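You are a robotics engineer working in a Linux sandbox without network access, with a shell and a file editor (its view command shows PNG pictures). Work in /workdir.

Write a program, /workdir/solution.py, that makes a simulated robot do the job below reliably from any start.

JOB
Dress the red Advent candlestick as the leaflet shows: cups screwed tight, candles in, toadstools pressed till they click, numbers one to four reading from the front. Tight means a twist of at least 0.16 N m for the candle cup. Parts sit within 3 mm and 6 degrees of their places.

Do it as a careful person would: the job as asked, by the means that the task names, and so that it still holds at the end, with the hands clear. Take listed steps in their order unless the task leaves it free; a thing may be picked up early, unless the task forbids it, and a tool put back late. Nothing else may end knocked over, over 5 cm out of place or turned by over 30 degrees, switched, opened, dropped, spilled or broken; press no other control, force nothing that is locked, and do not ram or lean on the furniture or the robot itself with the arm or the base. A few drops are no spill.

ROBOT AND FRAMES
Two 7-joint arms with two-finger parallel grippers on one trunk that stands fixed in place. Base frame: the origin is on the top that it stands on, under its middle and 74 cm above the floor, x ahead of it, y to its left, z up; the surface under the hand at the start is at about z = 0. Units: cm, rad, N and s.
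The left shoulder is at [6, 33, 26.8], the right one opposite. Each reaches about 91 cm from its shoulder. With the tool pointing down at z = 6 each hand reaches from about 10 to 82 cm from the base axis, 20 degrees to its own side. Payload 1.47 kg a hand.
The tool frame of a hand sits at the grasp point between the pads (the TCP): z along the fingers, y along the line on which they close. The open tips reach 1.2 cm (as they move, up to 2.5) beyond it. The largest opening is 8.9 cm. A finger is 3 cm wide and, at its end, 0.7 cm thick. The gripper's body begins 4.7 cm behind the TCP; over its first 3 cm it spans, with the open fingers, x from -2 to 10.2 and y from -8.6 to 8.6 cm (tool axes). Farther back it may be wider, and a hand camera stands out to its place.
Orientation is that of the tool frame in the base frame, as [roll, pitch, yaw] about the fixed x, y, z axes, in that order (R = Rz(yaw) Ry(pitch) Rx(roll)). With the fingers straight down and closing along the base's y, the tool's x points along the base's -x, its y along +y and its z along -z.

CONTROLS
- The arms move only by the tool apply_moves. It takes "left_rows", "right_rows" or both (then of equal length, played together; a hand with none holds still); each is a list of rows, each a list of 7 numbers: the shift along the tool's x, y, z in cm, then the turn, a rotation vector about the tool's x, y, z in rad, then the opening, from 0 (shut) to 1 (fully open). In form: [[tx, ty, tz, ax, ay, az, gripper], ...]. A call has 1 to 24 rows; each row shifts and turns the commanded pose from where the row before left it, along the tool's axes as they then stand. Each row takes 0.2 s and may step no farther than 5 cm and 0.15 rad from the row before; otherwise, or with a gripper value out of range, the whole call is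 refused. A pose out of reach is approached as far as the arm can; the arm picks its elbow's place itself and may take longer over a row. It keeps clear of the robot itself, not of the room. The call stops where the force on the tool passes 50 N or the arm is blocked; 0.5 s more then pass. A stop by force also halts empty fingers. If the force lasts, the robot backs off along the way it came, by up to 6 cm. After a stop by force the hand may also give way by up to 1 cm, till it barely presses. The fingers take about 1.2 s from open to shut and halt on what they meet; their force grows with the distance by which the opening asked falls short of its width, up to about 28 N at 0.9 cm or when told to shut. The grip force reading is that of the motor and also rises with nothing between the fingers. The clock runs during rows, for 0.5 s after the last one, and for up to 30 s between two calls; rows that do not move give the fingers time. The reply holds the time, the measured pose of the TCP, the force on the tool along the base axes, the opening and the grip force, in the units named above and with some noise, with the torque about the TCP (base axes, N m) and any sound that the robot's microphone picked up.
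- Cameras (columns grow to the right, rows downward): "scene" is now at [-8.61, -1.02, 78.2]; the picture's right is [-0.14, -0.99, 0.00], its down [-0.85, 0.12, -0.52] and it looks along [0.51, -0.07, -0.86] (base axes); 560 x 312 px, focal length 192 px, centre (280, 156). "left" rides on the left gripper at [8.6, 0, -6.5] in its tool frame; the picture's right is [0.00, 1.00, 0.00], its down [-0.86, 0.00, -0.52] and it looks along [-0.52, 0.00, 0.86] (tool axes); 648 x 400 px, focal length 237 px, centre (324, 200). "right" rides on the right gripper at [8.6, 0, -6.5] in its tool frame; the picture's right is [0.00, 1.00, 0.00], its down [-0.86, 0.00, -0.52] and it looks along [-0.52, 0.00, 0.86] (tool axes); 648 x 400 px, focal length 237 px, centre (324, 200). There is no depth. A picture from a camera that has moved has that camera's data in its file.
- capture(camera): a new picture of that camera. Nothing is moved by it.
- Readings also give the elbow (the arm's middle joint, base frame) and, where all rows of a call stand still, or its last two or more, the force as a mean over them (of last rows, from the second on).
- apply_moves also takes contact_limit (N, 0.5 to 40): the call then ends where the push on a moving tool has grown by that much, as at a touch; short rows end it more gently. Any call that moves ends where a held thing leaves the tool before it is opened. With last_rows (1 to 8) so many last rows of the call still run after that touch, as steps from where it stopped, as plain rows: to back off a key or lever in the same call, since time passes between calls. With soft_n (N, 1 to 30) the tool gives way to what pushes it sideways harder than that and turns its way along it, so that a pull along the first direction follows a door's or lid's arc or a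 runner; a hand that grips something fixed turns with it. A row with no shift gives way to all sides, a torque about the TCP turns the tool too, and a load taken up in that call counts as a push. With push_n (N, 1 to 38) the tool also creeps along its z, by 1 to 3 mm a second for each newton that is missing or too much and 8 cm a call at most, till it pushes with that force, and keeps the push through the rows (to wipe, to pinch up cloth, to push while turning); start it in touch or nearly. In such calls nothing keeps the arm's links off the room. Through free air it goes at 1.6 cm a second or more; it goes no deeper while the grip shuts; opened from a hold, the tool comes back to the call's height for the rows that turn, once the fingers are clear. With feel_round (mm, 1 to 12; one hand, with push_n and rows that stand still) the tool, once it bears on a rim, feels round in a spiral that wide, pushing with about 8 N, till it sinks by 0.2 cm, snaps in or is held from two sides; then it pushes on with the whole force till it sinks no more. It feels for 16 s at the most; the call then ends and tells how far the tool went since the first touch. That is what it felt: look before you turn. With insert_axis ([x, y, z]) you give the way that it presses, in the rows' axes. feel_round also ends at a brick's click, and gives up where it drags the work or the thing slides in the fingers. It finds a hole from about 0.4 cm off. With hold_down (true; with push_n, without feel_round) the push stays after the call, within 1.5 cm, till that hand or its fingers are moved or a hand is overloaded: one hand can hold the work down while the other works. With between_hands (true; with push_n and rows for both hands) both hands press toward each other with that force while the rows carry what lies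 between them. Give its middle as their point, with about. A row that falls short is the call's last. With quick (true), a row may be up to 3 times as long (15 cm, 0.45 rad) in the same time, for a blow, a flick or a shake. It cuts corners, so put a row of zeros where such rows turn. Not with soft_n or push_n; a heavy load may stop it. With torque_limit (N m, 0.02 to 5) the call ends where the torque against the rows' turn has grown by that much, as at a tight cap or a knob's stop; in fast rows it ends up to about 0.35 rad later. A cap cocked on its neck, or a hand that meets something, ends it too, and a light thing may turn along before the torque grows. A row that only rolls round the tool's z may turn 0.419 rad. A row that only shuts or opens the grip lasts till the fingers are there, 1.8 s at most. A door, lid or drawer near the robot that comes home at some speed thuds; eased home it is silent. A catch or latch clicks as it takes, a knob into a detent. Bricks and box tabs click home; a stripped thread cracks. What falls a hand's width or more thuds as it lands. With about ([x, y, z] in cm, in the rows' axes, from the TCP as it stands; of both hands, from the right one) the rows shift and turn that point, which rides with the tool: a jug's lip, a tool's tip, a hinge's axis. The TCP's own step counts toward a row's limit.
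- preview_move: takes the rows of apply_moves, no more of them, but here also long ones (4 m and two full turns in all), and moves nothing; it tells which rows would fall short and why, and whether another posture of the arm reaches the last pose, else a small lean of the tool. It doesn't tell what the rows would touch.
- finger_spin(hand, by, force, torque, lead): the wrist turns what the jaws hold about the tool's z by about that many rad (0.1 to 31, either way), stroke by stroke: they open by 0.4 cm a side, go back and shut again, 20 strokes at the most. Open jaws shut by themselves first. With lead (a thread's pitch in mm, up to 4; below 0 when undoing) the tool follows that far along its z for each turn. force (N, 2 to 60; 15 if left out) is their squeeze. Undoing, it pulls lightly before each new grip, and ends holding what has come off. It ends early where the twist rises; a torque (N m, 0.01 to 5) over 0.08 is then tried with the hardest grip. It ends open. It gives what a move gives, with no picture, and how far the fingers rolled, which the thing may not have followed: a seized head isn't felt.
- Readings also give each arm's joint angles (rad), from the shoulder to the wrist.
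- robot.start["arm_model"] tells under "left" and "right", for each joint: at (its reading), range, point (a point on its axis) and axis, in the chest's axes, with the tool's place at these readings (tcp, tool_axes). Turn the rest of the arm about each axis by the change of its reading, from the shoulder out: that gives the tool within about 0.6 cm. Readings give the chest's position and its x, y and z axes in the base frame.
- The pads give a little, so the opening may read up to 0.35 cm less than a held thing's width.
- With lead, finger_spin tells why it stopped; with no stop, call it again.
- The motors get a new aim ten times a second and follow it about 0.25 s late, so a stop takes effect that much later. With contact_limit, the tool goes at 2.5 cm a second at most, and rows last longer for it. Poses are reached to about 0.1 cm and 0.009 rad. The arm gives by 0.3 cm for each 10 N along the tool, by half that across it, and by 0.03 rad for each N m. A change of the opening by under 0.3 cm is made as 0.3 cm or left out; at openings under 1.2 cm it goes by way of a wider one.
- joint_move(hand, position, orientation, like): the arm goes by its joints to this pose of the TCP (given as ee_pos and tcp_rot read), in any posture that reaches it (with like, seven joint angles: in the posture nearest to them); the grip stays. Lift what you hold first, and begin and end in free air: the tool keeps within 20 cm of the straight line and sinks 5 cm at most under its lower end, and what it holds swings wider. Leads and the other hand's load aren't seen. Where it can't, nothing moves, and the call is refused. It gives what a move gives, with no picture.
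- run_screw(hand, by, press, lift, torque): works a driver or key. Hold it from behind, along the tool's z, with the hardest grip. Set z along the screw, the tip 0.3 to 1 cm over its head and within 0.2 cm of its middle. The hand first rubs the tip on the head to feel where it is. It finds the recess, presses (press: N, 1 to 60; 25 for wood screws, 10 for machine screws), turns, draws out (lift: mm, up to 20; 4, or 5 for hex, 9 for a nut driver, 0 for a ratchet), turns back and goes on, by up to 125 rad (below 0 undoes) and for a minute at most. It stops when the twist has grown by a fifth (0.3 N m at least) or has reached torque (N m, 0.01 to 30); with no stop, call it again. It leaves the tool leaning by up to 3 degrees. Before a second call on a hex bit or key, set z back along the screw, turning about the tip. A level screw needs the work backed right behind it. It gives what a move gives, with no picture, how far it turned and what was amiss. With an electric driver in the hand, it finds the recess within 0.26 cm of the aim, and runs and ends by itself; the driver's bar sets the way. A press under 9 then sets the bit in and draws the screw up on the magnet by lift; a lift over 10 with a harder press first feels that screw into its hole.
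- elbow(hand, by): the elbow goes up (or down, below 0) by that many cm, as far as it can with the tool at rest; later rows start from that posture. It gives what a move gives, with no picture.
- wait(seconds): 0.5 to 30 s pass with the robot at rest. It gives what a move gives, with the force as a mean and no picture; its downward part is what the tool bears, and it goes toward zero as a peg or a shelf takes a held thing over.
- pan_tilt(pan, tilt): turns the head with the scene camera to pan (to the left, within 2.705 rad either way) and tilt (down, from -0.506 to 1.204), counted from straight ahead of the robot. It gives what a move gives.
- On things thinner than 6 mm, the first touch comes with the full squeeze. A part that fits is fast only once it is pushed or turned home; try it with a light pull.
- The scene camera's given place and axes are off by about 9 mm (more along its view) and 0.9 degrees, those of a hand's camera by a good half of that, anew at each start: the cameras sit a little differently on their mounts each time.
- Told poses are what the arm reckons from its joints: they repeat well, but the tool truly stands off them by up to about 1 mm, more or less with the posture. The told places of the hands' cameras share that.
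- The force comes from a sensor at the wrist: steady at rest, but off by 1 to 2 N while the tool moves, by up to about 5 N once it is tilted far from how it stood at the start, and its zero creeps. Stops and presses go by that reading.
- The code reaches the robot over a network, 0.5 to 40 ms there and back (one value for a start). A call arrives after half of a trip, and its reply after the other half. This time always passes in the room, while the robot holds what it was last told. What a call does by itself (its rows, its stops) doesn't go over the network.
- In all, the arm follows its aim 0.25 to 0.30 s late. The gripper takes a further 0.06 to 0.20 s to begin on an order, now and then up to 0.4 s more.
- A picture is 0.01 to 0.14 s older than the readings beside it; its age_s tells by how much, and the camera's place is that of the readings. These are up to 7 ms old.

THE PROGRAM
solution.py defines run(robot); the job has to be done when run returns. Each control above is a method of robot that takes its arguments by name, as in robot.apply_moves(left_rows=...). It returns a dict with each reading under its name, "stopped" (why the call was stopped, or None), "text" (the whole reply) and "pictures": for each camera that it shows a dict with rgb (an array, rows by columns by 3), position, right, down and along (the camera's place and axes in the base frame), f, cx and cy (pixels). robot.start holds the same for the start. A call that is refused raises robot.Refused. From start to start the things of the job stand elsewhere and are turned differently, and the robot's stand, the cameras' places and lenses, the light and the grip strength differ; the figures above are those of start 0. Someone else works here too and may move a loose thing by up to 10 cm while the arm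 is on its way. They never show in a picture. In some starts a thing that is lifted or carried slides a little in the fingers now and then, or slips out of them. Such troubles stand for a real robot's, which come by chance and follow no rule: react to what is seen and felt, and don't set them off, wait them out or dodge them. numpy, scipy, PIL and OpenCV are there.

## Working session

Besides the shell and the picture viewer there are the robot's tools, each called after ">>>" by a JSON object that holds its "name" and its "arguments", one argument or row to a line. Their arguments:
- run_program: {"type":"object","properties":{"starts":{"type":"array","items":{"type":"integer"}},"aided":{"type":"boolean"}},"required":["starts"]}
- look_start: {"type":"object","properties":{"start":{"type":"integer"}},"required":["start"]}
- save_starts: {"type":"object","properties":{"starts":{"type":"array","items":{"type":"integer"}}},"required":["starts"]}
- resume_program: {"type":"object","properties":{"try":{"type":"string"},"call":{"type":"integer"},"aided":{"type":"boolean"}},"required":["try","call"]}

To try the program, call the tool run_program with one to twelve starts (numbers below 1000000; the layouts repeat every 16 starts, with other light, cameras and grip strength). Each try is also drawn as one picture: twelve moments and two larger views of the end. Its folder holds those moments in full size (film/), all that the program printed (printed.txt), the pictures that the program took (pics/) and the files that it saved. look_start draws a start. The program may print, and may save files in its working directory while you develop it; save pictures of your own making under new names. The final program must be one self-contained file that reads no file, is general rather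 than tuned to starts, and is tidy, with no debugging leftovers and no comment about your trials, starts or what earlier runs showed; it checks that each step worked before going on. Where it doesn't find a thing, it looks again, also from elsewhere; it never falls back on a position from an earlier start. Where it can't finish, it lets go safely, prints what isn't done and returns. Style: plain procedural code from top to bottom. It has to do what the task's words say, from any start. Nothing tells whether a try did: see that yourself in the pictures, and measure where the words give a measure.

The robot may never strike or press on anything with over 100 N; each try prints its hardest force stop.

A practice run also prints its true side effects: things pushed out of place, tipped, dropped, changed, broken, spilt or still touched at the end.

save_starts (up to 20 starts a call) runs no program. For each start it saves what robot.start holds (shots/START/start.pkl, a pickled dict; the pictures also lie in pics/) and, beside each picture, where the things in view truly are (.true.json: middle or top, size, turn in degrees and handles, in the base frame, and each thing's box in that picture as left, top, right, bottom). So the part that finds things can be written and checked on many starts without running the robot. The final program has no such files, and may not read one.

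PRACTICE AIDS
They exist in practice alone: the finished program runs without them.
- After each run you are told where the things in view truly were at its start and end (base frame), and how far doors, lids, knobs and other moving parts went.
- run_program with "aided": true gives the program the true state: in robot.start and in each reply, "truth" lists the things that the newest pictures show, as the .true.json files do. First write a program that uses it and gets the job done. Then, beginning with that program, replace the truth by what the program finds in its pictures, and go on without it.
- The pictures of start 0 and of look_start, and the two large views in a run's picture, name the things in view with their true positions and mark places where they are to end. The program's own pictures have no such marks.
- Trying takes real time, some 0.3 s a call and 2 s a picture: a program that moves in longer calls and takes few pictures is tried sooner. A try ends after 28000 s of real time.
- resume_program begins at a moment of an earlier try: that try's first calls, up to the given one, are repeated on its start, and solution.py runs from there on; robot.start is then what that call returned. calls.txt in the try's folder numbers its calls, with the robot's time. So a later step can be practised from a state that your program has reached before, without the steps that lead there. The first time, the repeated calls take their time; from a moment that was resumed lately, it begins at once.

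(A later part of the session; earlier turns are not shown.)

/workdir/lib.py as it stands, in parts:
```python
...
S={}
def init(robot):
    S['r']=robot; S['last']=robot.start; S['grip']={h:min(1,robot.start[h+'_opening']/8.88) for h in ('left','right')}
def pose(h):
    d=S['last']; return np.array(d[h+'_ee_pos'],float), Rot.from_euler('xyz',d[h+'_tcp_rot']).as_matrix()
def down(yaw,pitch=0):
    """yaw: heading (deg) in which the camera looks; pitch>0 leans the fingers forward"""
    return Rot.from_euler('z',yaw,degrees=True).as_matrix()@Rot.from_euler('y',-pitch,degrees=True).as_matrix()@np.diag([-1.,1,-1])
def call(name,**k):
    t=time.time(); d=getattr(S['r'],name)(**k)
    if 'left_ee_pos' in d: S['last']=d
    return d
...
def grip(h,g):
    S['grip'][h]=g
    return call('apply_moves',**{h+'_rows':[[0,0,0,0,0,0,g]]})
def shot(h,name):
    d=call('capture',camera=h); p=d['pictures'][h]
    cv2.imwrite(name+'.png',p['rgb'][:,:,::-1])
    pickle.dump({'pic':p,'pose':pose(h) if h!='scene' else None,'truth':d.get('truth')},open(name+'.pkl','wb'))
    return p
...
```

>>> {"name": "run_program", "arguments": {
  "starts": [0],
  "aided": true
}}

```text
start 0: the program ran to its end; ended at 30 s after 29 calls; force stops 0; side effects: none; picture: runs/003_start0/film.png
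truly, at the start (base frame, cm): candle trough middle [33.5, -8.0, 3.1], turned 135.0 degrees; advent candle middle [40.0, 18.5, 6.9], turned -90.0 degrees; advent candle middle [40.0, 27.0, 6.9], turned -90.0 degrees; advent candle middle [47.5, 18.5, 6.9], turned -90.0 degrees; advent candle middle [47.5, 27.0, 6.9], turned -90.0 degrees; number one sign middle [32.0, -41.0, 4.2], turned -90.0 degrees; number two sign middle [24.5, -32.5, 4.2], turned -90.0 degrees; number three sign middle [24.5, -41.0, 4.2], turned -90.0 degrees; number four sign middle [32.0, -32.5, 4.2], turned -90.0 degrees; candle cup middle [22.6, 19.2, 2.8], turned -105.0 degrees; candle cup middle [24.5, 27.0, 2.8], turned -90.0 degrees; candle cup middle [31.7, 20.3, 2.8], turned -16.0 degrees; candle cup middle [32.0, 27.0, 2.8], turned -90.0 degrees; wooden toadstool middle [40.5, -29.5, 3.6], turned -90.0 degrees; wooden toadstool middle [40.5, -36.5, 3.6], turned -90.0 degrees; wooden toadstool middle [37.0, -45.9, 2.4], turned -142.0 degrees
truly, at the end (base frame, cm): candle trough middle [33.5, -8.0, 3.1], turned 135.0 degrees; advent candle middle [40.0, 18.5, 6.9], turned -90.0 degrees; advent candle middle [40.0, 27.0, 6.9], turned -90.0 degrees; advent candle middle [47.5, 18.5, 6.9], turned -90.0 degrees; advent candle middle [47.5, 27.0, 6.9], turned -90.0 degrees; number one sign middle [32.0, -41.0, 4.2], turned -90.0 degrees; number two sign middle [24.5, -32.5, 4.2], turned -90.0 degrees; number three sign middle [24.5, -41.0, 4.2], turned -90.0 degrees; number four sign middle [32.0, -32.5, 4.2], turned -90.0 degrees; candle cup middle [22.6, 19.2, 2.8], turned -105.0 degrees; candle cup middle [24.5, 27.0, 2.8], turned -90.0 degrees; candle cup middle [31.7, 20.3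, 2.8], turned -16.0 degrees; candle cup middle [32.0, 27.0, 2.8], turned -90.0 degrees; wooden toadstool middle [40.5, -29.5, 3.6], turned -90.0 degrees; wooden toadstool middle [40.5, -36.5, 3.6], turned -90.0 degrees; wooden toadstool middle [37.0, -45.9, 2.4], turned -142.0 degrees
, 'size': [4.0, 4.0, 3.8], 'yaw': -90.0, 'tilt': 0, 'foot_top_z': [0.9, 4.7]}, {'name': 'candle cup', 'centre': [31.7, 20.3, 2.8], 'size': [4.0, 4.0, 3.8], 'yaw': -16.0, 'tilt': 0, 'foot_top_z': [0.9, 4.7]}, {'name': 'candle cup', 'centre': [32.0, 27.0, 2.8], 'size': [4.0, 4.0, 3.8], 'yaw': -90.0, 'tilt': 0, 'foot_top_z': [0.9, 4.7]}, {'name': 'wooden toadstool', 'centre': [40.5, -29.5, 3.6], 'size': [3.0, 3.0, 5.0], 'yaw': -90.0, 'tilt': 0, 'foot_top_z': [1.1, 6.1]}, {'name': 'wooden toadstool', 'centre': [40.5, -36.5, 3.6], 'size': [3.0, 3.0, 5.0], 'yaw': -90.0, 'tilt': 0, 'foot_top_z': [1.1, 6.1]}, {'name': 'wooden toadstool', 'centre': [37.0, -45.9, 2.4], 'size': [3.0, 3.0, 5.0], 'yaw': -142.0, 'tilt': 92, 'foot_top_z': [0.5, 4.3]}]
time_s: 2.2
left_ee_pos: [40.02, 21.9, 28.08]
left_tcp_rot: [3.142, -0.002, -3.141]
left_contact_force: [-0.1, 0.1, 0.1]
left_moment: [-0.01, -0.01, 0.0]
left_opening: 8.88
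left_grip_force: 0.1
left_joint angles: [0.127, -0.412, 0.159, 2.285, 0.066, 1.267, -2.889]
left_elbow: [-1.0, 33.1, 55.72]
right_ee_pos: [39.01, -24.91, 33.63]
right_tcp_rot: [3.141, 0.0, 3.141]
right_contact_force: [0.1, -0.1, 0.3]
right_moment: [0.01, 0.02, 0.0]
right_opening: 8.88
right_grip_force: 0.0
right_joint angles: [1.295, -0.714, -0.726, 2.152, -0.45, 1.564, -2.435]
right_elbow: [4.91, -49.5, 51.5]
left joints allow a turn about the tool's z of: [0.175, -6.283]
chest position: [-0.0, 0.02, 26.79]
chest axes: [[1.0, 0.0, 0.0], [0.0, 1.0, 0.0], [0.0, 0.0, 1.0]]
head pan, tilt: [-0.138, 1.026]
{'stopped': None, 'time_s': 2.2, 'left_ee_pos': [40.02, 21.9, 28.08], 'left_tcp_rot': [3.142, -0.002, -3.141], 'left_contact_force': [-0.1, 0.1, 0.1], 'left_moment': [-0.01, -0.01, 0.0], 'left_opening': 8.88, 'left_grip_force': 0.1, 'left_joint angles': [0.127, -0.412, 0.159, 2.285, 0.066, 1.267, -2.889], 'left_elbow': [-1.0, 33.1, 55.72], 'right_ee_pos': [39.01, -24.91, 33.63], 'right_tcp_rot': [3.141, 0.0, 3.141], 'right_contact_force': [0.1, -0.1, 0.3], 'right_moment': [0.01, 0.02, 0.0], 'right_opening': 8.88, 'right_grip_force': 0.0, 'right_joint angles': [1.295, -0.714, -0.726, 2.152, -0.45, 1.564, -2.435], 'right_elbow': [4.91, -49.5, 51.5], "left joints allow a turn about the tool's z of": [0.175, -6.283], 'chest position': [-0.0, 0.02, 26.79], 'chest axes': [[1.0, 0.0, 0.0], [0.0, 1.0, 0.0], [0.0, 0.0, 1.0]], 'head pan, tilt': [-0.138, 1.026]} [] 1.4483551979064941
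taken
['stopped', 'text', 'taken', 'truth', 'pictures'] ['left'] 0.7048366069793701
```

```bash
cd /workdir; ls -R runs/003_start0 | head -80; cat runs/003_start0/calls.txt | cut -c1-200; grep -v "^\[{" runs/003_start0/printed.txt | cut -c1-300 | tail -8
```

```text
runs/003_start0:
calls.txt
candles.pkl
candles.png
cups1.pkl
cups1.png
cups2.pkl
cups2.png
film
film.png
leaf.pkl
leaf.png
pics
printed.txt
signs1.pkl
signs1.png
signs2.pkl
signs2.png
solution.py
toads1.pkl
toads1.png
toads2.pkl
toads2.png
trough1.pkl
trough1.png
trough2.pkl
trough2.png
trough3.pkl
trough3.png

runs/003_start0/film:
00_0s.png
01_7s.png
02_7s.png
03_12s.png
04_12s.png
05_17s.png
06_17s.png
07_24s.png
08_24s.png
09_30s.png
10_30s.png
11_30s.png

runs/003_start0/pics:
000_left.json
000_left.png
000_right.json
000_right.png
000_scene.json
000_scene.png
002_left.json
002_left.png
004_left.json
004_left.png
007_left.json
007_left.png
009_left.json
009_left.png
013_right.json
013_right.png
015_right.json
015_right.png
017_right.json
017_right.png
019_right.json
019_right.png
023_right.json
023_right.png
025_right.json
025_right.png
027_right.json
027_right.png
032_left.json
032_left.png
1 2.2 s apply_moves
2 2.2 s capture
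3 4.0 s apply_moves
4 4.0 s capture
5 6.8 s apply_moves
6 6.8 s capture
7 8.2 s apply_moves
8 8.2 s capture
9 10.2 s apply_moves
10 11.9 s apply_moves
11 11.9 s capture
12 12.9 s apply_moves
13 12.9 s capture
14 14.3 s apply_moves
15 14.3 s capture
16 15.7 s apply_moves
17 15.7 s capture
18 17.3 s apply_moves
19 19.4 s apply_moves
20 19.4 s capture
21 20.6 s apply_moves
22 20.6 s capture
23 22.0 s apply_moves
24 22.0 s capture
25 23.8 s apply_moves
26 25.7 s apply_moves
27 28.1 s apply_moves
28 28.1 s capture
29 30.5 s apply_moves
right_elbow: [4.91, -49.5, 51.5]
left joints allow a turn about the tool's z of: [0.175, -6.283]
chest position: [-0.0, 0.02, 26.79]
chest axes: [[1.0, 0.0, 0.0], [0.0, 1.0, 0.0], [0.0, 0.0, 1.0]]
head pan, tilt: [-0.138, 1.026]
{'stopped': None, 'time_s': 2.2, 'left_ee_pos': [40.02, 21.9, 28.08], 'left_tcp_rot': [3.142, -0.002, -3.141], 'left_contact_force': [-0.1, 0.1, 0.1], 'left_moment': [-0.01, -0.01, 0.0], 'left_opening': 8.88, 'left_grip_force': 0.1, 'left_joint angles': [0.127, -0.412, 0.159, 2.285, 0.066, 1.267, -2
taken
['stopped', 'text', 'taken', 'truth', 'pictures'] ['left'] 0.7048366069793701
```

View /workdir/runs/003_start0/film.png

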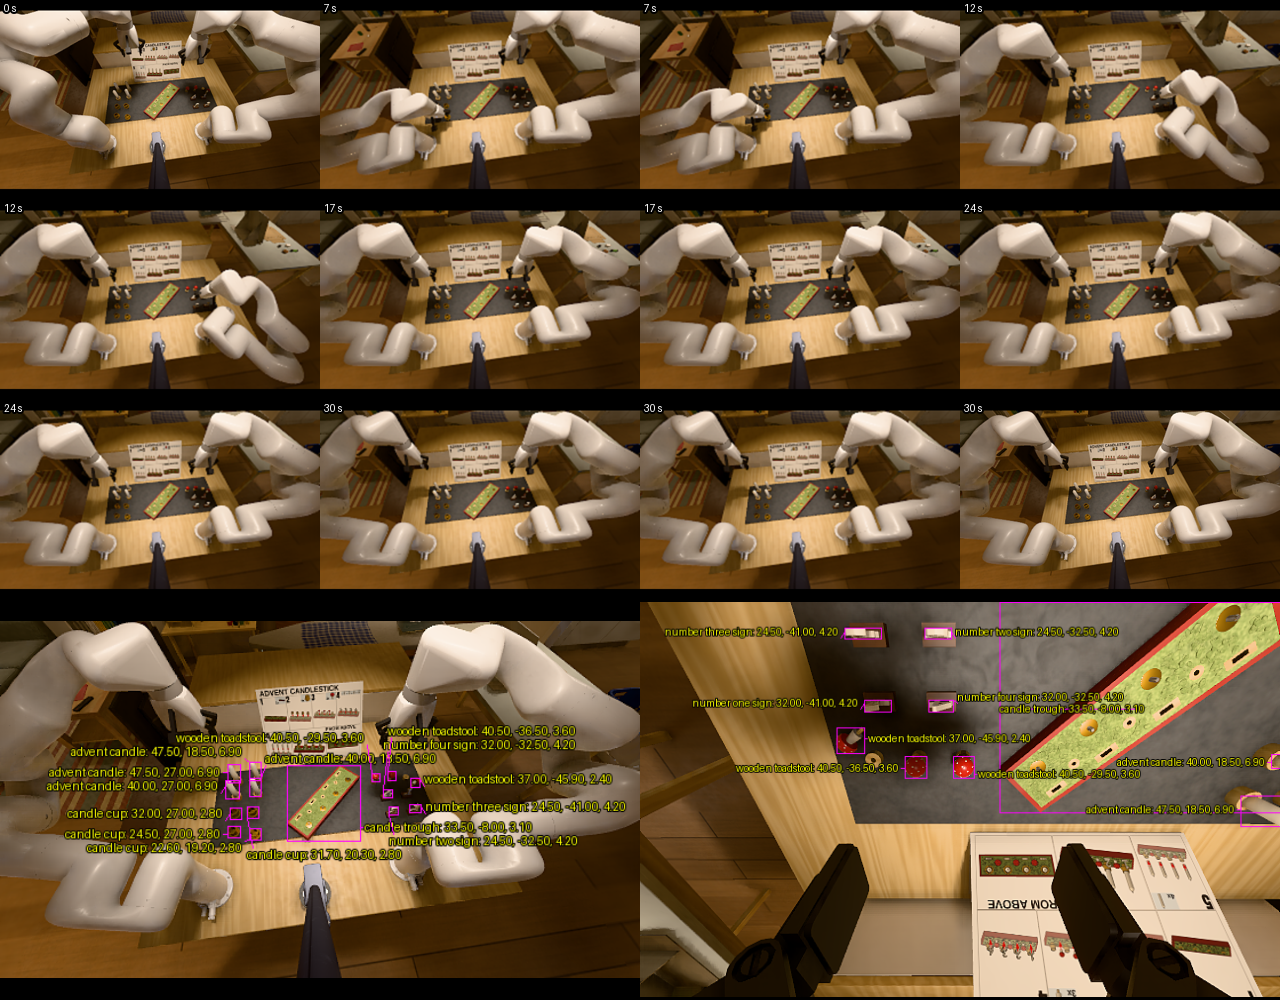

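```bash
cd /workdir; cat > mont.py <<'EOF'
import sys,cv2,numpy as np
# usage: mont.py out scale cols files...
out=sys.argv[1]; sc=float(sys.argv[2]); cols=int(sys.argv[3]); ims=[]
for f in sys.argv[4:]:
    im=cv2.imread(f)
    if im.shape[1]==648: im=im[::-1,::-1]
    im=cv2.resize(im,(int(648*sc),int(400*sc)),interpolation=cv2.INTER_CUBIC if sc>1 else cv2.INTER_AREA)
    cv2.putText(im,f.split('/')[-1][:-4],(5,im.shape[0]-8),0,0.5,(0,255,255),1)
    ims.append(im)
while len(ims)%cols: ims.append(np.zeros_like(ims[0]))
cv2.imwrite(out,np.vstack([np.hstack(ims[i:i+cols]) for i in range(0,len(ims),cols)]))
EOF
R=runs/003_start0; python3 mont.py v/a.png 1.5 2 $R/cups1.png $R/cups2.png $R/candles.png $R/leaf.png; python3 mont.py v/b.png 1.5 2 $R/signs1.png $R/signs2.png $R/toads1.png $R/toads2.png; python3 mont.py v/c.png 1.5 2 $R/trough1.png $R/trough2.png $R/trough3.png
```

```text
(no output)
```

View /workdir/v/a.png

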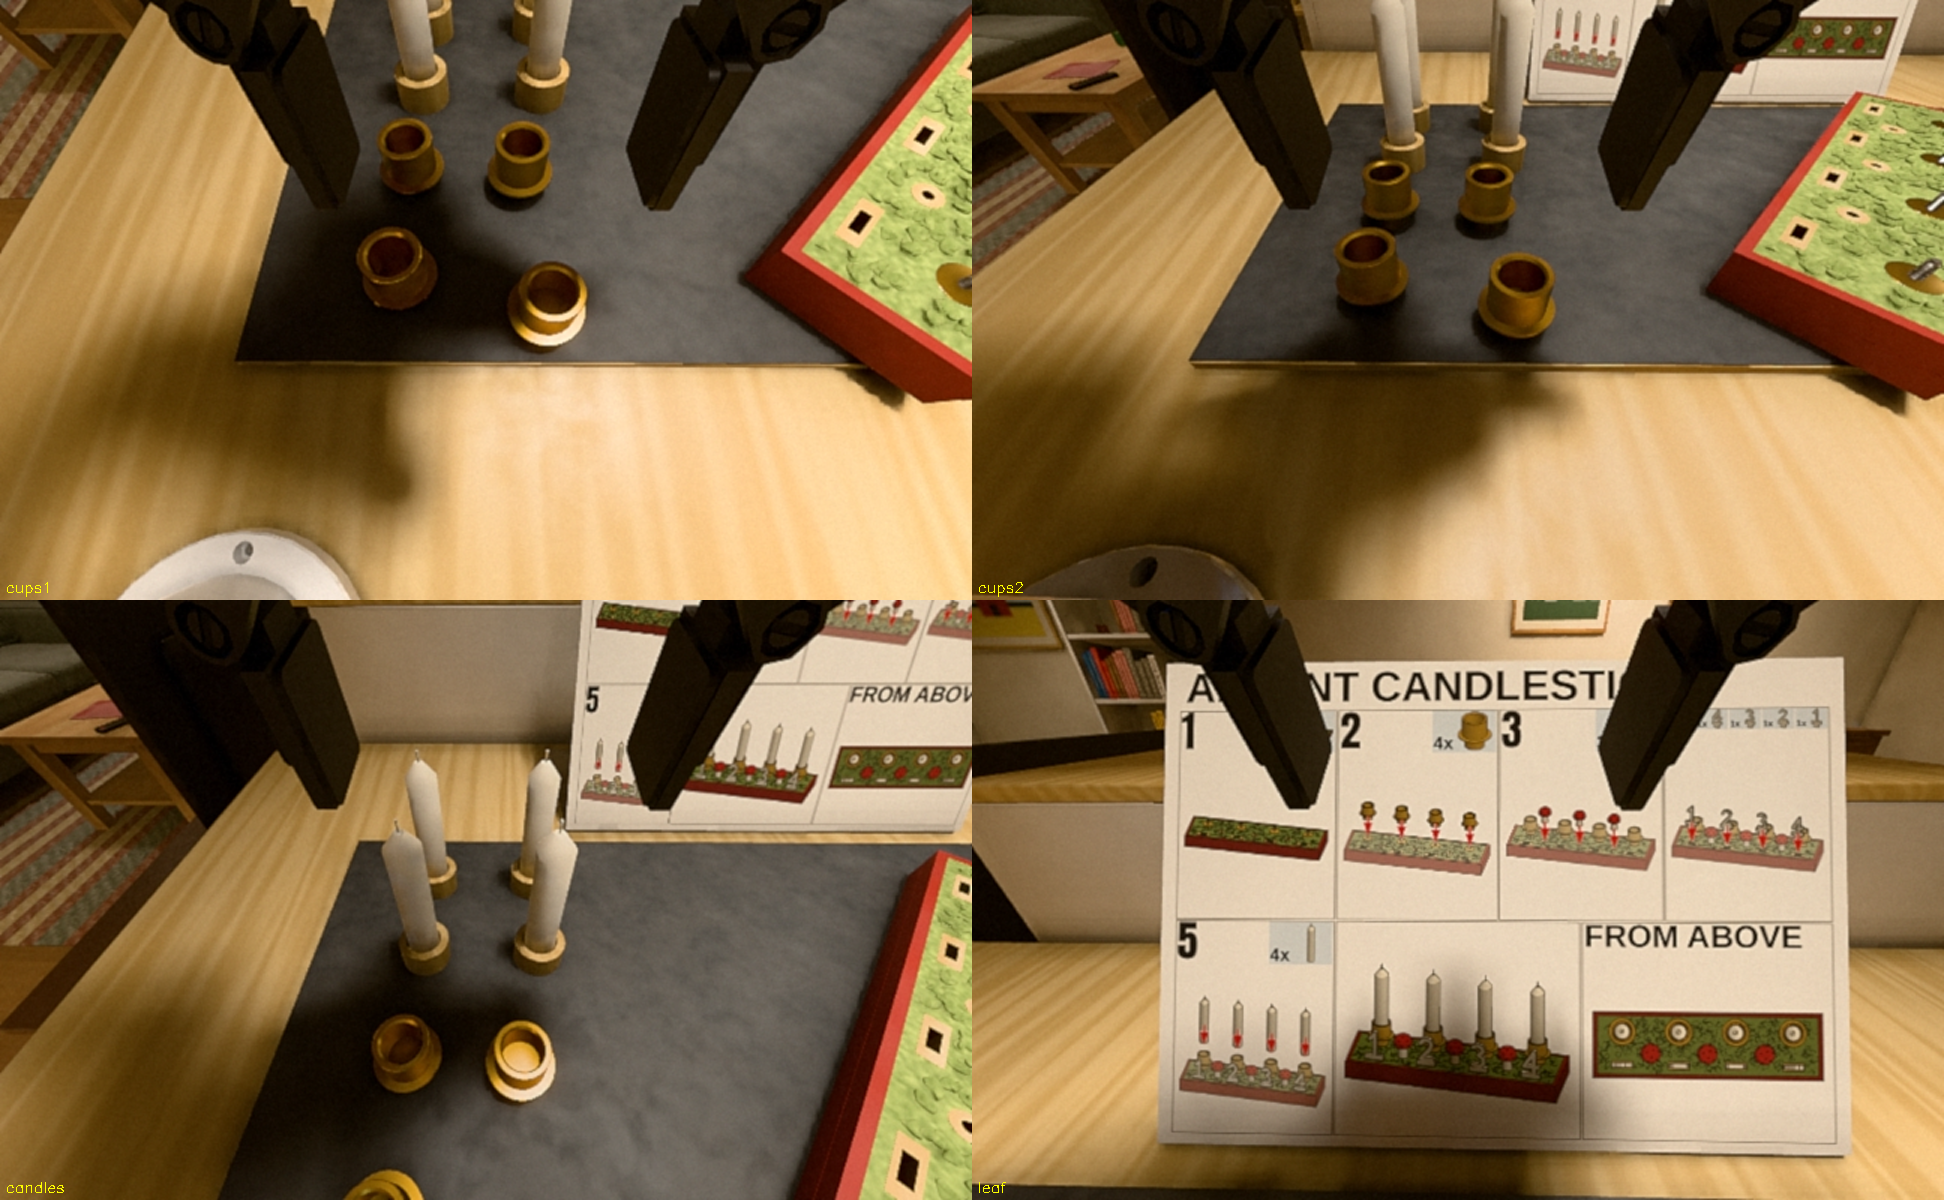

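View /workdir/v/b.png

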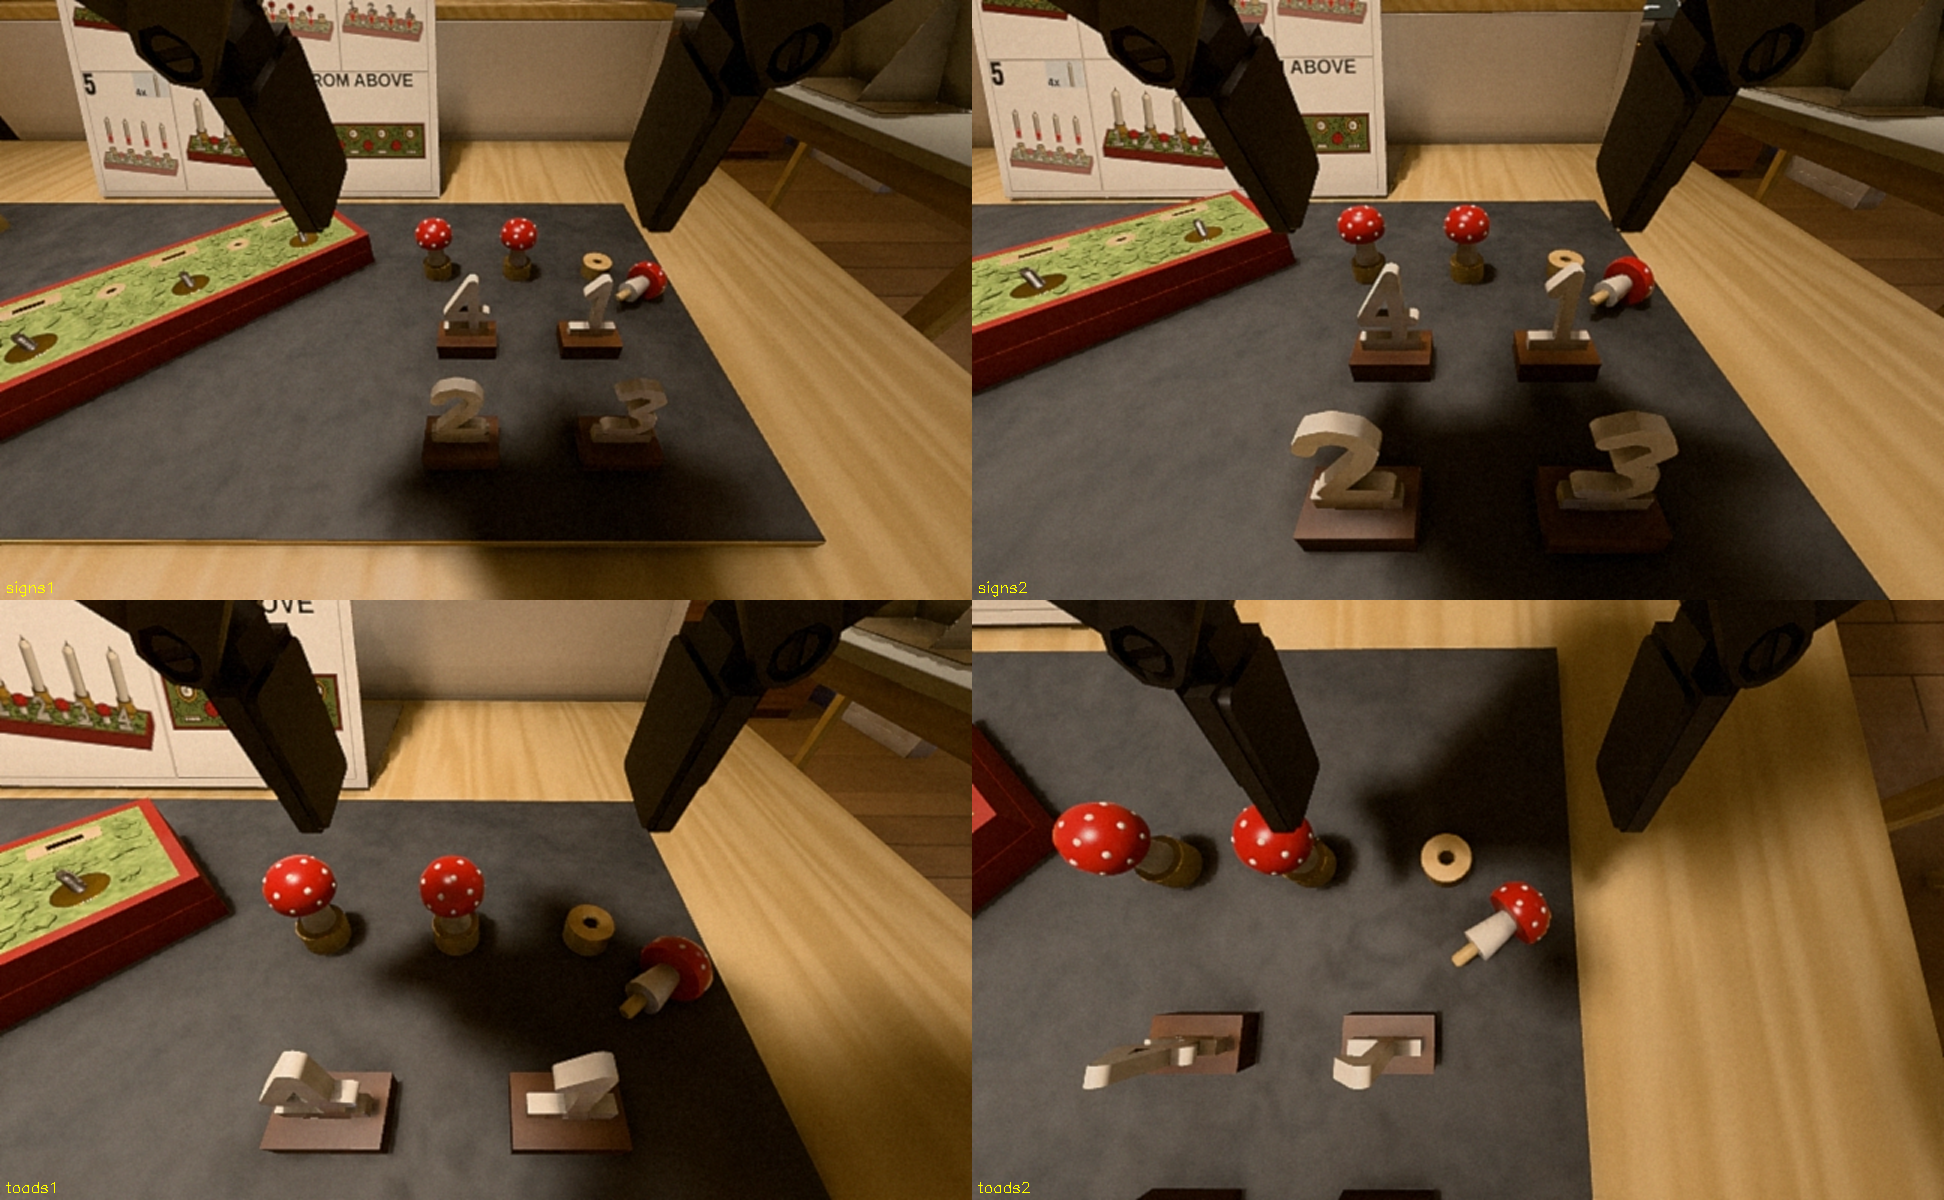

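View /workdir/v/c.png

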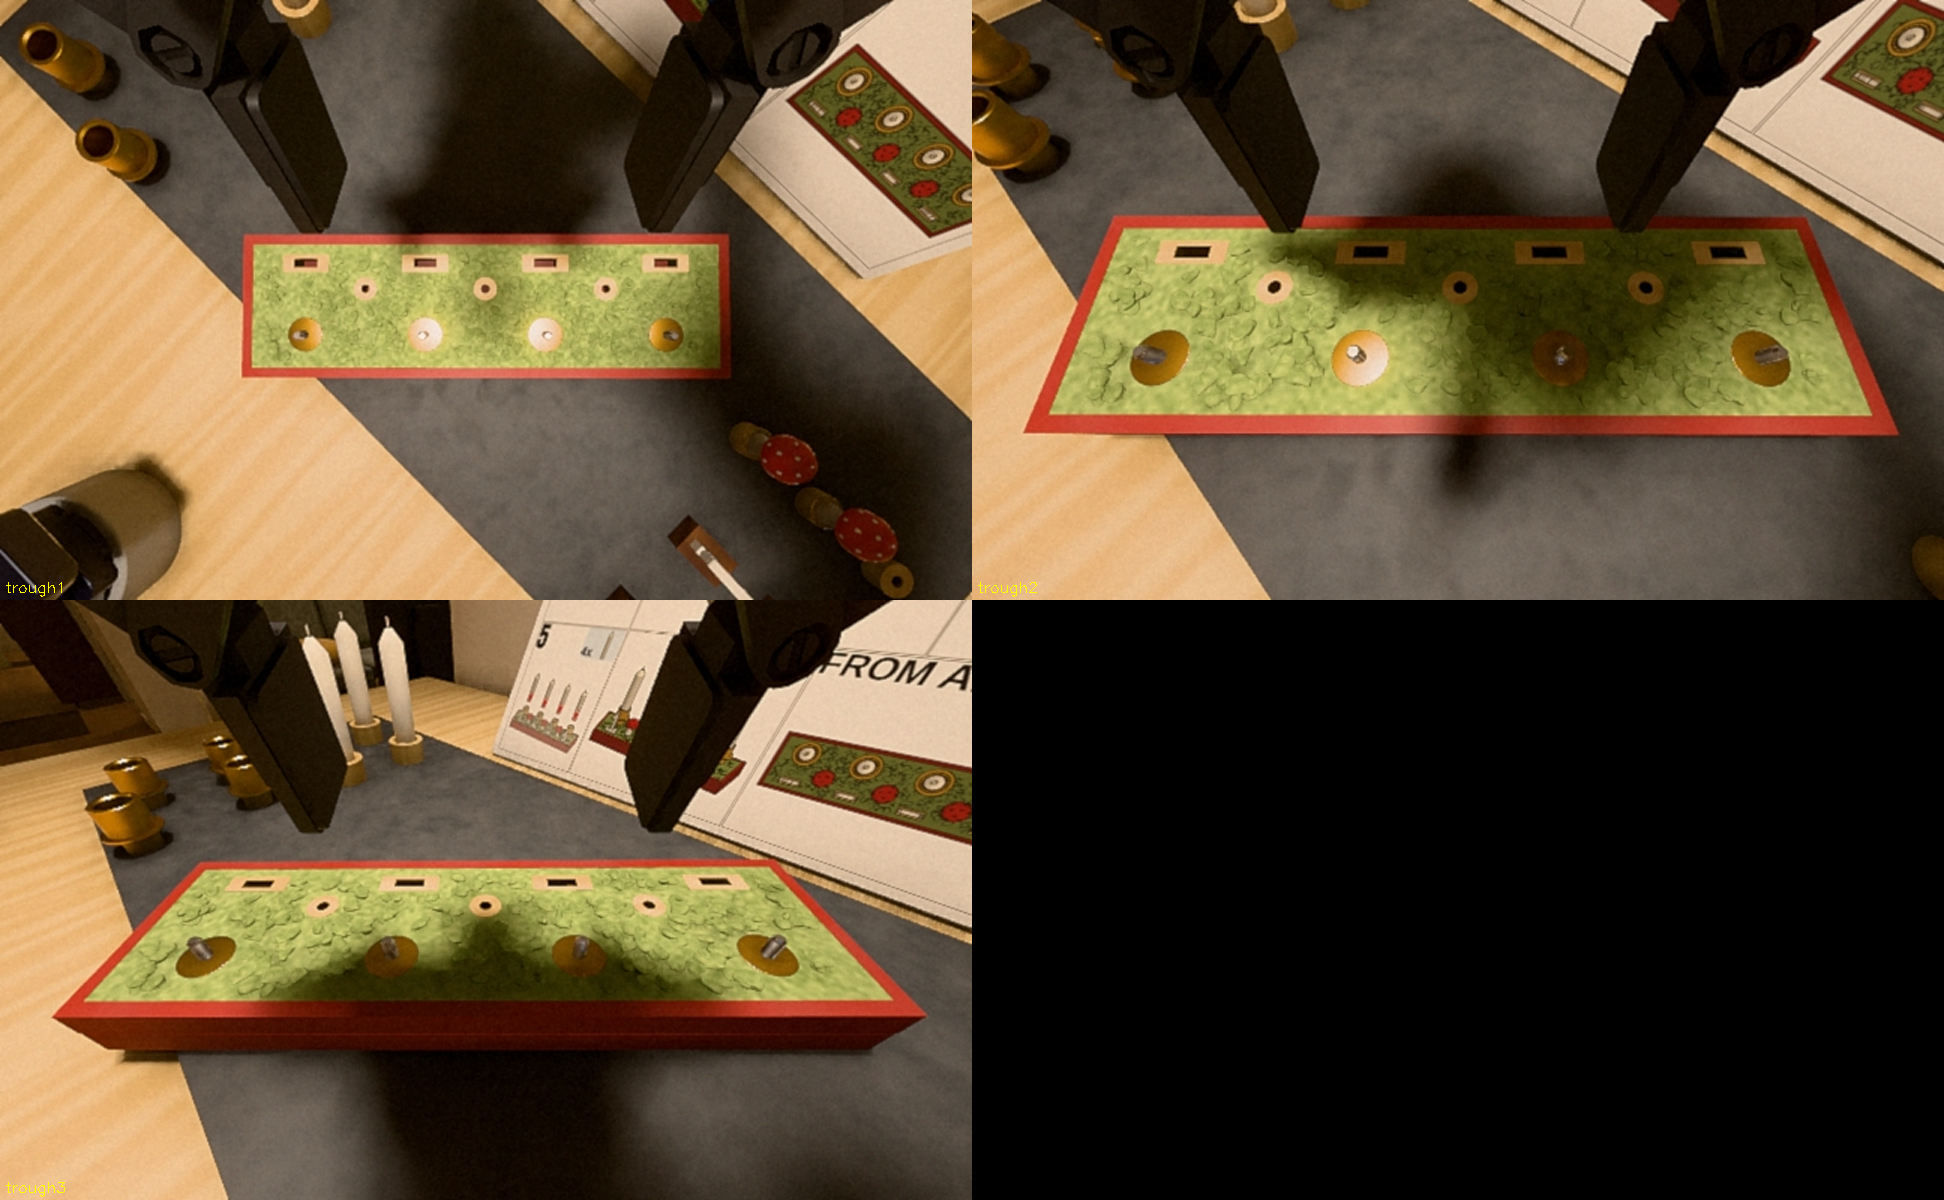

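```bash
cd /workdir; cat >> lib.py <<'EOF'
def yawof(h):
    """continuous heading (deg) of the hand, unwrapped by the wrist joint"""
    p,R=pose(h); y=np.degrees(np.arctan2(R[1,1],R[0,1]))-90
    s=1 if h=='left' else -1
    az=np.degrees(np.arctan2(p[1]-s*33,p[0]-6)); est=az+s*(180+np.degrees(S['last'][h+'_joint angles'][6]))
    return y+360*np.round((est-y)/360)
def go2(h,p,yaw,pitch=0,g=None,step=4.5,**k):
    p0,R0=pose(h); y0=yawof(h); p=np.array(p,float)
    t0=np.degrees(np.arctan2(R0[2,0]*-1,-R0[2,2]))
    if g is None: g=S['grip'][h]
    S['grip'][h]=g
    n=int(max(1,np.ceil(np.linalg.norm(p-p0)/step),np.ceil((np.hypot(yaw-y0,pitch-t0)+1)/7.5)))
    rows=[];Rc=R0
    for i in range(1,n+1):
        R=down(y0+(yaw-y0)*i/n,t0+(pitch-t0)*i/n)
        rows.append([*map(float,Rc.T@(p-p0)/n),*map(float,Rot.from_matrix(Rc.T@R).as_rotvec()),float(g)]); Rc=R
    for i in range(0,len(rows),24):
        d=call('apply_moves',**{h+'_rows':rows[i:i+24]},**k)
        if d['stopped']: print('STOPPED',d['stopped']); break
    p1,R1=pose(h)
    print(h,'to',p,yaw,pitch,'err',p1-p,Rot.from_matrix(R.T@R1).as_rotvec(),'q',d[h+'_joint angles'],'elbow',d[h+'_elbow'])
    return d
def look2(h,target,dist,yaw,pitch,g=None):
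    R=down(yaw,pitch); cam=np.array(target,float)-dist*R@np.array([-0.517,0,0.856])
    return go2(h,cam-R@np.array([8.6,0,-6.5]),yaw,pitch,g)
def brief(d,h):
    skip=('chest','head pan','left_','right_')
    print('  t',d['time_s'],d[h+'_ee_pos'],d[h+'_tcp_rot'],'F',d[h+'_contact_force'],'M',d[h+'_moment'],'open',d[h+'_opening'],'gf',d[h+'_grip_force'],'|',' / '.join(l for l in d['text'].split('\n') if not l.startswith(skip+('time_s',)) and 'joints allow' not in l))
EOF
cat > main.py <<'EOF'
def run(robot):
    init(robot)
    go2('left',[35,35,30],90); go2('right',[35,-35,30],-90)
    T=[33.5,-8,4]
    for h,s in (('right',-1),('left',1)):
        for i,(yaw,pitch,dist) in enumerate([(20,-10,22),(90,0,26),(150,10,20),(210,-15,24),(270,0,19)]):
            look2(h,T,dist,s*yaw,pitch); shot(h,f'cal_{h}{i}')
        go2(h,[35,s*35,30],s*90)
    go2('left',[33,8,22],180)
    look2('right',[33,8,22],22,90-360,59); 
    for g in (1,0.4,0.1):
        brief(grip('left',g),'left'); shot('right',f'fing_side{int(g*10)}')
    go2('left',[33,8,22],90)
    for g in (1,0.7,0.4,0.25,0.0):
        brief(grip('left',g),'left'); shot('right',f'fing_front{int(g*10)}'); shot('left',f'fing_own{int(g*10)}')
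EOF
cat lib.py main.py > solution.py
```

```text
(no output)
```

>>> {"name": "run_program", "arguments": {
  "starts": [0],
  "aided": true
}}

```text
start 0: the program ran to its end; ended at 68 s after 51 calls; force stops 0; side effects: none; picture: runs/004_start0/film.png
truly, at the start (base frame, cm): candle trough middle [33.5, -8.0, 3.1], turned 135.0 degrees; advent candle middle [40.0, 18.5, 6.9], turned -90.0 degrees; advent candle middle [40.0, 27.0, 6.9], turned -90.0 degrees; advent candle middle [47.5, 18.5, 6.9], turned -90.0 degrees; advent candle middle [47.5, 27.0, 6.9], turned -90.0 degrees; number one sign middle [32.0, -41.0, 4.2], turned -90.0 degrees; number two sign middle [24.5, -32.5, 4.2], turned -90.0 degrees; number three sign middle [24.5, -41.0, 4.2], turned -90.0 degrees; number four sign middle [32.0, -32.5, 4.2], turned -90.0 degrees; candle cup middle [22.6, 19.2, 2.8], turned -105.0 degrees; candle cup middle [24.5, 27.0, 2.8], turned -90.0 degrees; candle cup middle [31.7, 20.3, 2.8], turned -16.0 degrees; candle cup middle [32.0, 27.0, 2.8], turned -90.0 degrees; wooden toadstool middle [40.5, -29.5, 3.6], turned -90.0 degrees; wooden toadstool middle [40.5, -36.5, 3.6], turned -90.0 degrees; wooden toadstool middle [37.0, -45.9, 2.4], turned -142.0 degrees
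truly, at the end (base frame, cm): candle trough middle [33.5, -8.0, 3.1], turned 135.0 degrees; advent candle middle [40.0, 18.5, 6.9], turned -90.0 degrees; advent candle middle [40.0, 27.0, 6.9], turned -90.0 degrees; advent candle middle [47.5, 18.5, 6.9], turned -90.0 degrees; advent candle middle [47.5, 27.0, 6.9], turned -90.0 degrees; number two sign middle [24.5, -32.5, 4.2], turned -90.0 degrees; number three sign middle [24.5, -41.0, 4.2], turned -90.0 degrees; number four sign middle [32.0, -32.5, 4.2], turned -90.0 degrees; candle cup middle [22.6, 19.2, 2.8], turned -105.0 degrees; candle cup middle [24.5, 27.0, 2.8], turned -90.0 degrees; candle cup middle [31.7, 20.3, 2.8], turned -16.0 degrees; candle cup middle [32.0, 27.0, 2.8], turned -90.0 degrees; wooden toadstool middle [40.5, -29.5, 3.6], turned -90.0 degrees; wooden toadstool middle [40.5, -36.5, 3.6], turned -90.0 degrees; wooden toadstool middle [37.0, -45.9, 2.4], turned -142.0 degrees; black craft board middle [37.0, -7.0, 1.6], turned -90.0 degrees
 -90 0 err [ 0.13 -0.02 -0.07] [-0.002  0.    -0.005] q [1.248, -1.133, -0.763, 2.337, -0.689, 1.747, -0.859] elbow [1.5, -57.8, 42.68]
left to [32.945 -8.202 16.626] 20 -10 err [ 0.055 -0.058  0.024] [ 0.004 -0.002 -0.002] q [0.379, 0.206, 0.578, 2.009, 0.066, 1.004, -1.878] elbow [14.5, 26.52, 54.59]
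left to [ 33.5   -12.842  19.756] 90 0 err [0.    0.132 0.004] [-0.004 -0.003  0.   ] q [0.614, 0.265, 0.459, 1.827, -0.129, 1.084, -0.45] elbow [14.6, 24.11, 53.9]
left to [36.581 -9.779 14.157] 150 10 err [ 0.039 -0.061  0.093] [-0.004  0.004  0.   ] q [0.667, 0.405, 0.297, 1.756, -0.045, 1.152, 0.447] elbow [17.8, 21.78, 51.71]
left to [33.538 -7.978 18.551] 210 -15 err [ 0.022 -0.032  0.069] [ 0.     0.003 -0.002] q [0.876, 0.134, 0.218, 2.019, -0.344, 1.031, 1.801] elbow [10.9, 25.4, 55.21]
left to [33.5   -6.777 13.764] 270 0 err [-0.08   0.097 -0.054] [ 0.007  0.004 -0.   ] q [0.829, 0.159, 0.14, 2.124, -0.023, 0.866, 2.552] elbow [12.11, 25.31, 54.92]
left to [35. 35. 30.] 90 0 err [ 0.16 -0.04 -0.1 ] [-0.002  0.004  0.002] q [0.878, -0.873, -0.637, 2.374, -0.469, 1.536, -1.122] elbow [-4.19, 50.21, 48.92]
left to [33.  8. 22.] 180 0 err [-0.02  0.   -0.09] [0.005 0.    0.003] q [0.789, -0.33, -0.035, 2.4, -0.017, 1.075, 0.759] elbow [3.01, 36.29, 56.19]
right to [33.    -3.999 25.974] -270 59 err [ 0.04  -0.041  0.066] [-0.004 -0.003 -0.003] q [1.065, -0.637, -0.538, 2.749, 1.056, 0.63, 1.304] elbow [1.68, -46.4, 53.0]
  t 54.2 [32.97, 8.05, 21.89] [-3.138, 0.0, 0.002] F [0.4, 0.1, 0.4] M [-0.03, 0.06, 0.0] open 8.88 gf 0.0 | 
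  t 55.8 [32.97, 8.05, 21.89] [-3.138, 0.0, 0.002] F [0.3, 0.1, 0.4] M [-0.03, 0.04, 0.0] open 3.6 gf 0.0 | 
  t 57.2 [32.97, 8.05, 21.89] [-3.138, 0.0, 0.002] F [0.3, 0.1, 0.3] M [-0.02, 0.05, 0.0] open 0.8 gf 0.1 | 
left to [33.  8. 22.] 90 0 err [-0.04  0.07  0.02] [-0.003  0.003  0.003] q [1.023, -0.347, -0.255, 2.402, -0.094, 1.079, -0.749] elbow [4.4, 38.08, 56.11]
  t 62.1 [32.96, 8.07, 22.02] [3.139, -0.003, -1.574] F [0.3, 0.3, -0.1] M [-0.04, 0.05, 0.0] open 8.88 gf 0.1 | 
  t 63.6 [32.96, 8.07, 22.01] [3.139, -0.003, -1.574] F [0.3, 0.2, -0.2] M [-0.03, 0.04, 0.0] open 6.2 gf 0.0 | 
  t 65.0 [32.96, 8.07, 22.01] [3.139, -0.003, -1.574] F [0.3, 0.2, -0.1] M [-0.02, 0.05, 0.0] open 3.6 gf 0.1 | 
  t 66.2 [32.96, 8.07, 22.01] [3.139, -0.003, -1.574] F [0.3, 0.2, -0.1] M [-0.03, 0.04, 0.0] open 2.2 gf 0.0 | 
  t 67.7 [32.96, 8.07, 22.0] [3.139, -0.003, -1.574] F [0.3, 0.2, -0.3] M [-0.02, 0.04, 0.0] open 0.0 gf 22.8 |
```

```bash
cd /workdir; R=runs/004_start0; head -8 $R/printed.txt; python3 mont.py v/a.png 1.0 3 $R/fing_side10.png $R/fing_side4.png $R/fing_side1.png $R/fing_front10.png $R/fing_front4.png $R/fing_front0.png $R/fing_own4.png $R/fing_own2.png $R/cal_left1.png
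```

```text
left to [35. 35. 30.] 90 0 err [-0.04 -0.03 -0.03] [0.002 0.002 0.   ] q [-0.182, -0.658, 0.084, 2.409, 0.054, 1.388, -1.696] elbow [-7.48, 30.1, 53.22]
right to [ 35. -35.  30.] -90 0 err [ 0.04 -0.02 -0.02] [-0.002  0.    -0.   ] q [0.689, -0.792, -0.529, 2.388, -0.37, 1.477, -1.236] elbow [-6.01, -46.3, 50.6]
right to [32.945 -7.798 16.626] -20 -10 err [-0.085 -0.022 -0.016] [ 0.004 -0.004 -0.001] q [1.452, -0.264, -0.75, 2.423, -0.035, 1.0, -2.047] elbow [9.08, -37.3, 56.1]
right to [33.5   -3.158 19.756] -90 0 err [0.04  0.058 0.044] [-0.001  0.004 -0.001] q [1.258, -0.194, -0.415, 2.321, -0.089, 0.997, -0.674] elbow [7.7, -34.6, 56.51]
right to [36.581 -6.221 14.157] -150 10 err [ 0.049 -0.079 -0.017] [-0.    -0.003  0.006] q [1.117, 0.037, -0.417, 2.238, 0.052, 1.045, 0.15] elbow [10.49, -28.6, 55.89]
right to [33.538 -8.022 18.551] -210 -15 err [-0.028  0.002  0.019] [0.008 0.002 0.003] q [1.04, -0.323, -0.168, 2.515, -0.391, 0.93, 1.641] elbow [4.48, -37.19, 56.19]
right to [33.5   -9.223 13.764] -270 0 err [-0.08  -0.067  0.056] [-0.009  0.004 -0.002] q [0.894, -0.223, -0.182, 2.552, -0.052, 0.819, 2.321] elbow [5.81, -34.7, 56.5]
right to [ 35. -35.  30.] -90 0 err [ 0.13 -0.02 -0.07] [-0.002  0.    -0.005] q [1.248, -1.133, -0.763, 2.337, -0.689, 1.747, -0.859] elbow [1.5, -57.8, 42.68]
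```

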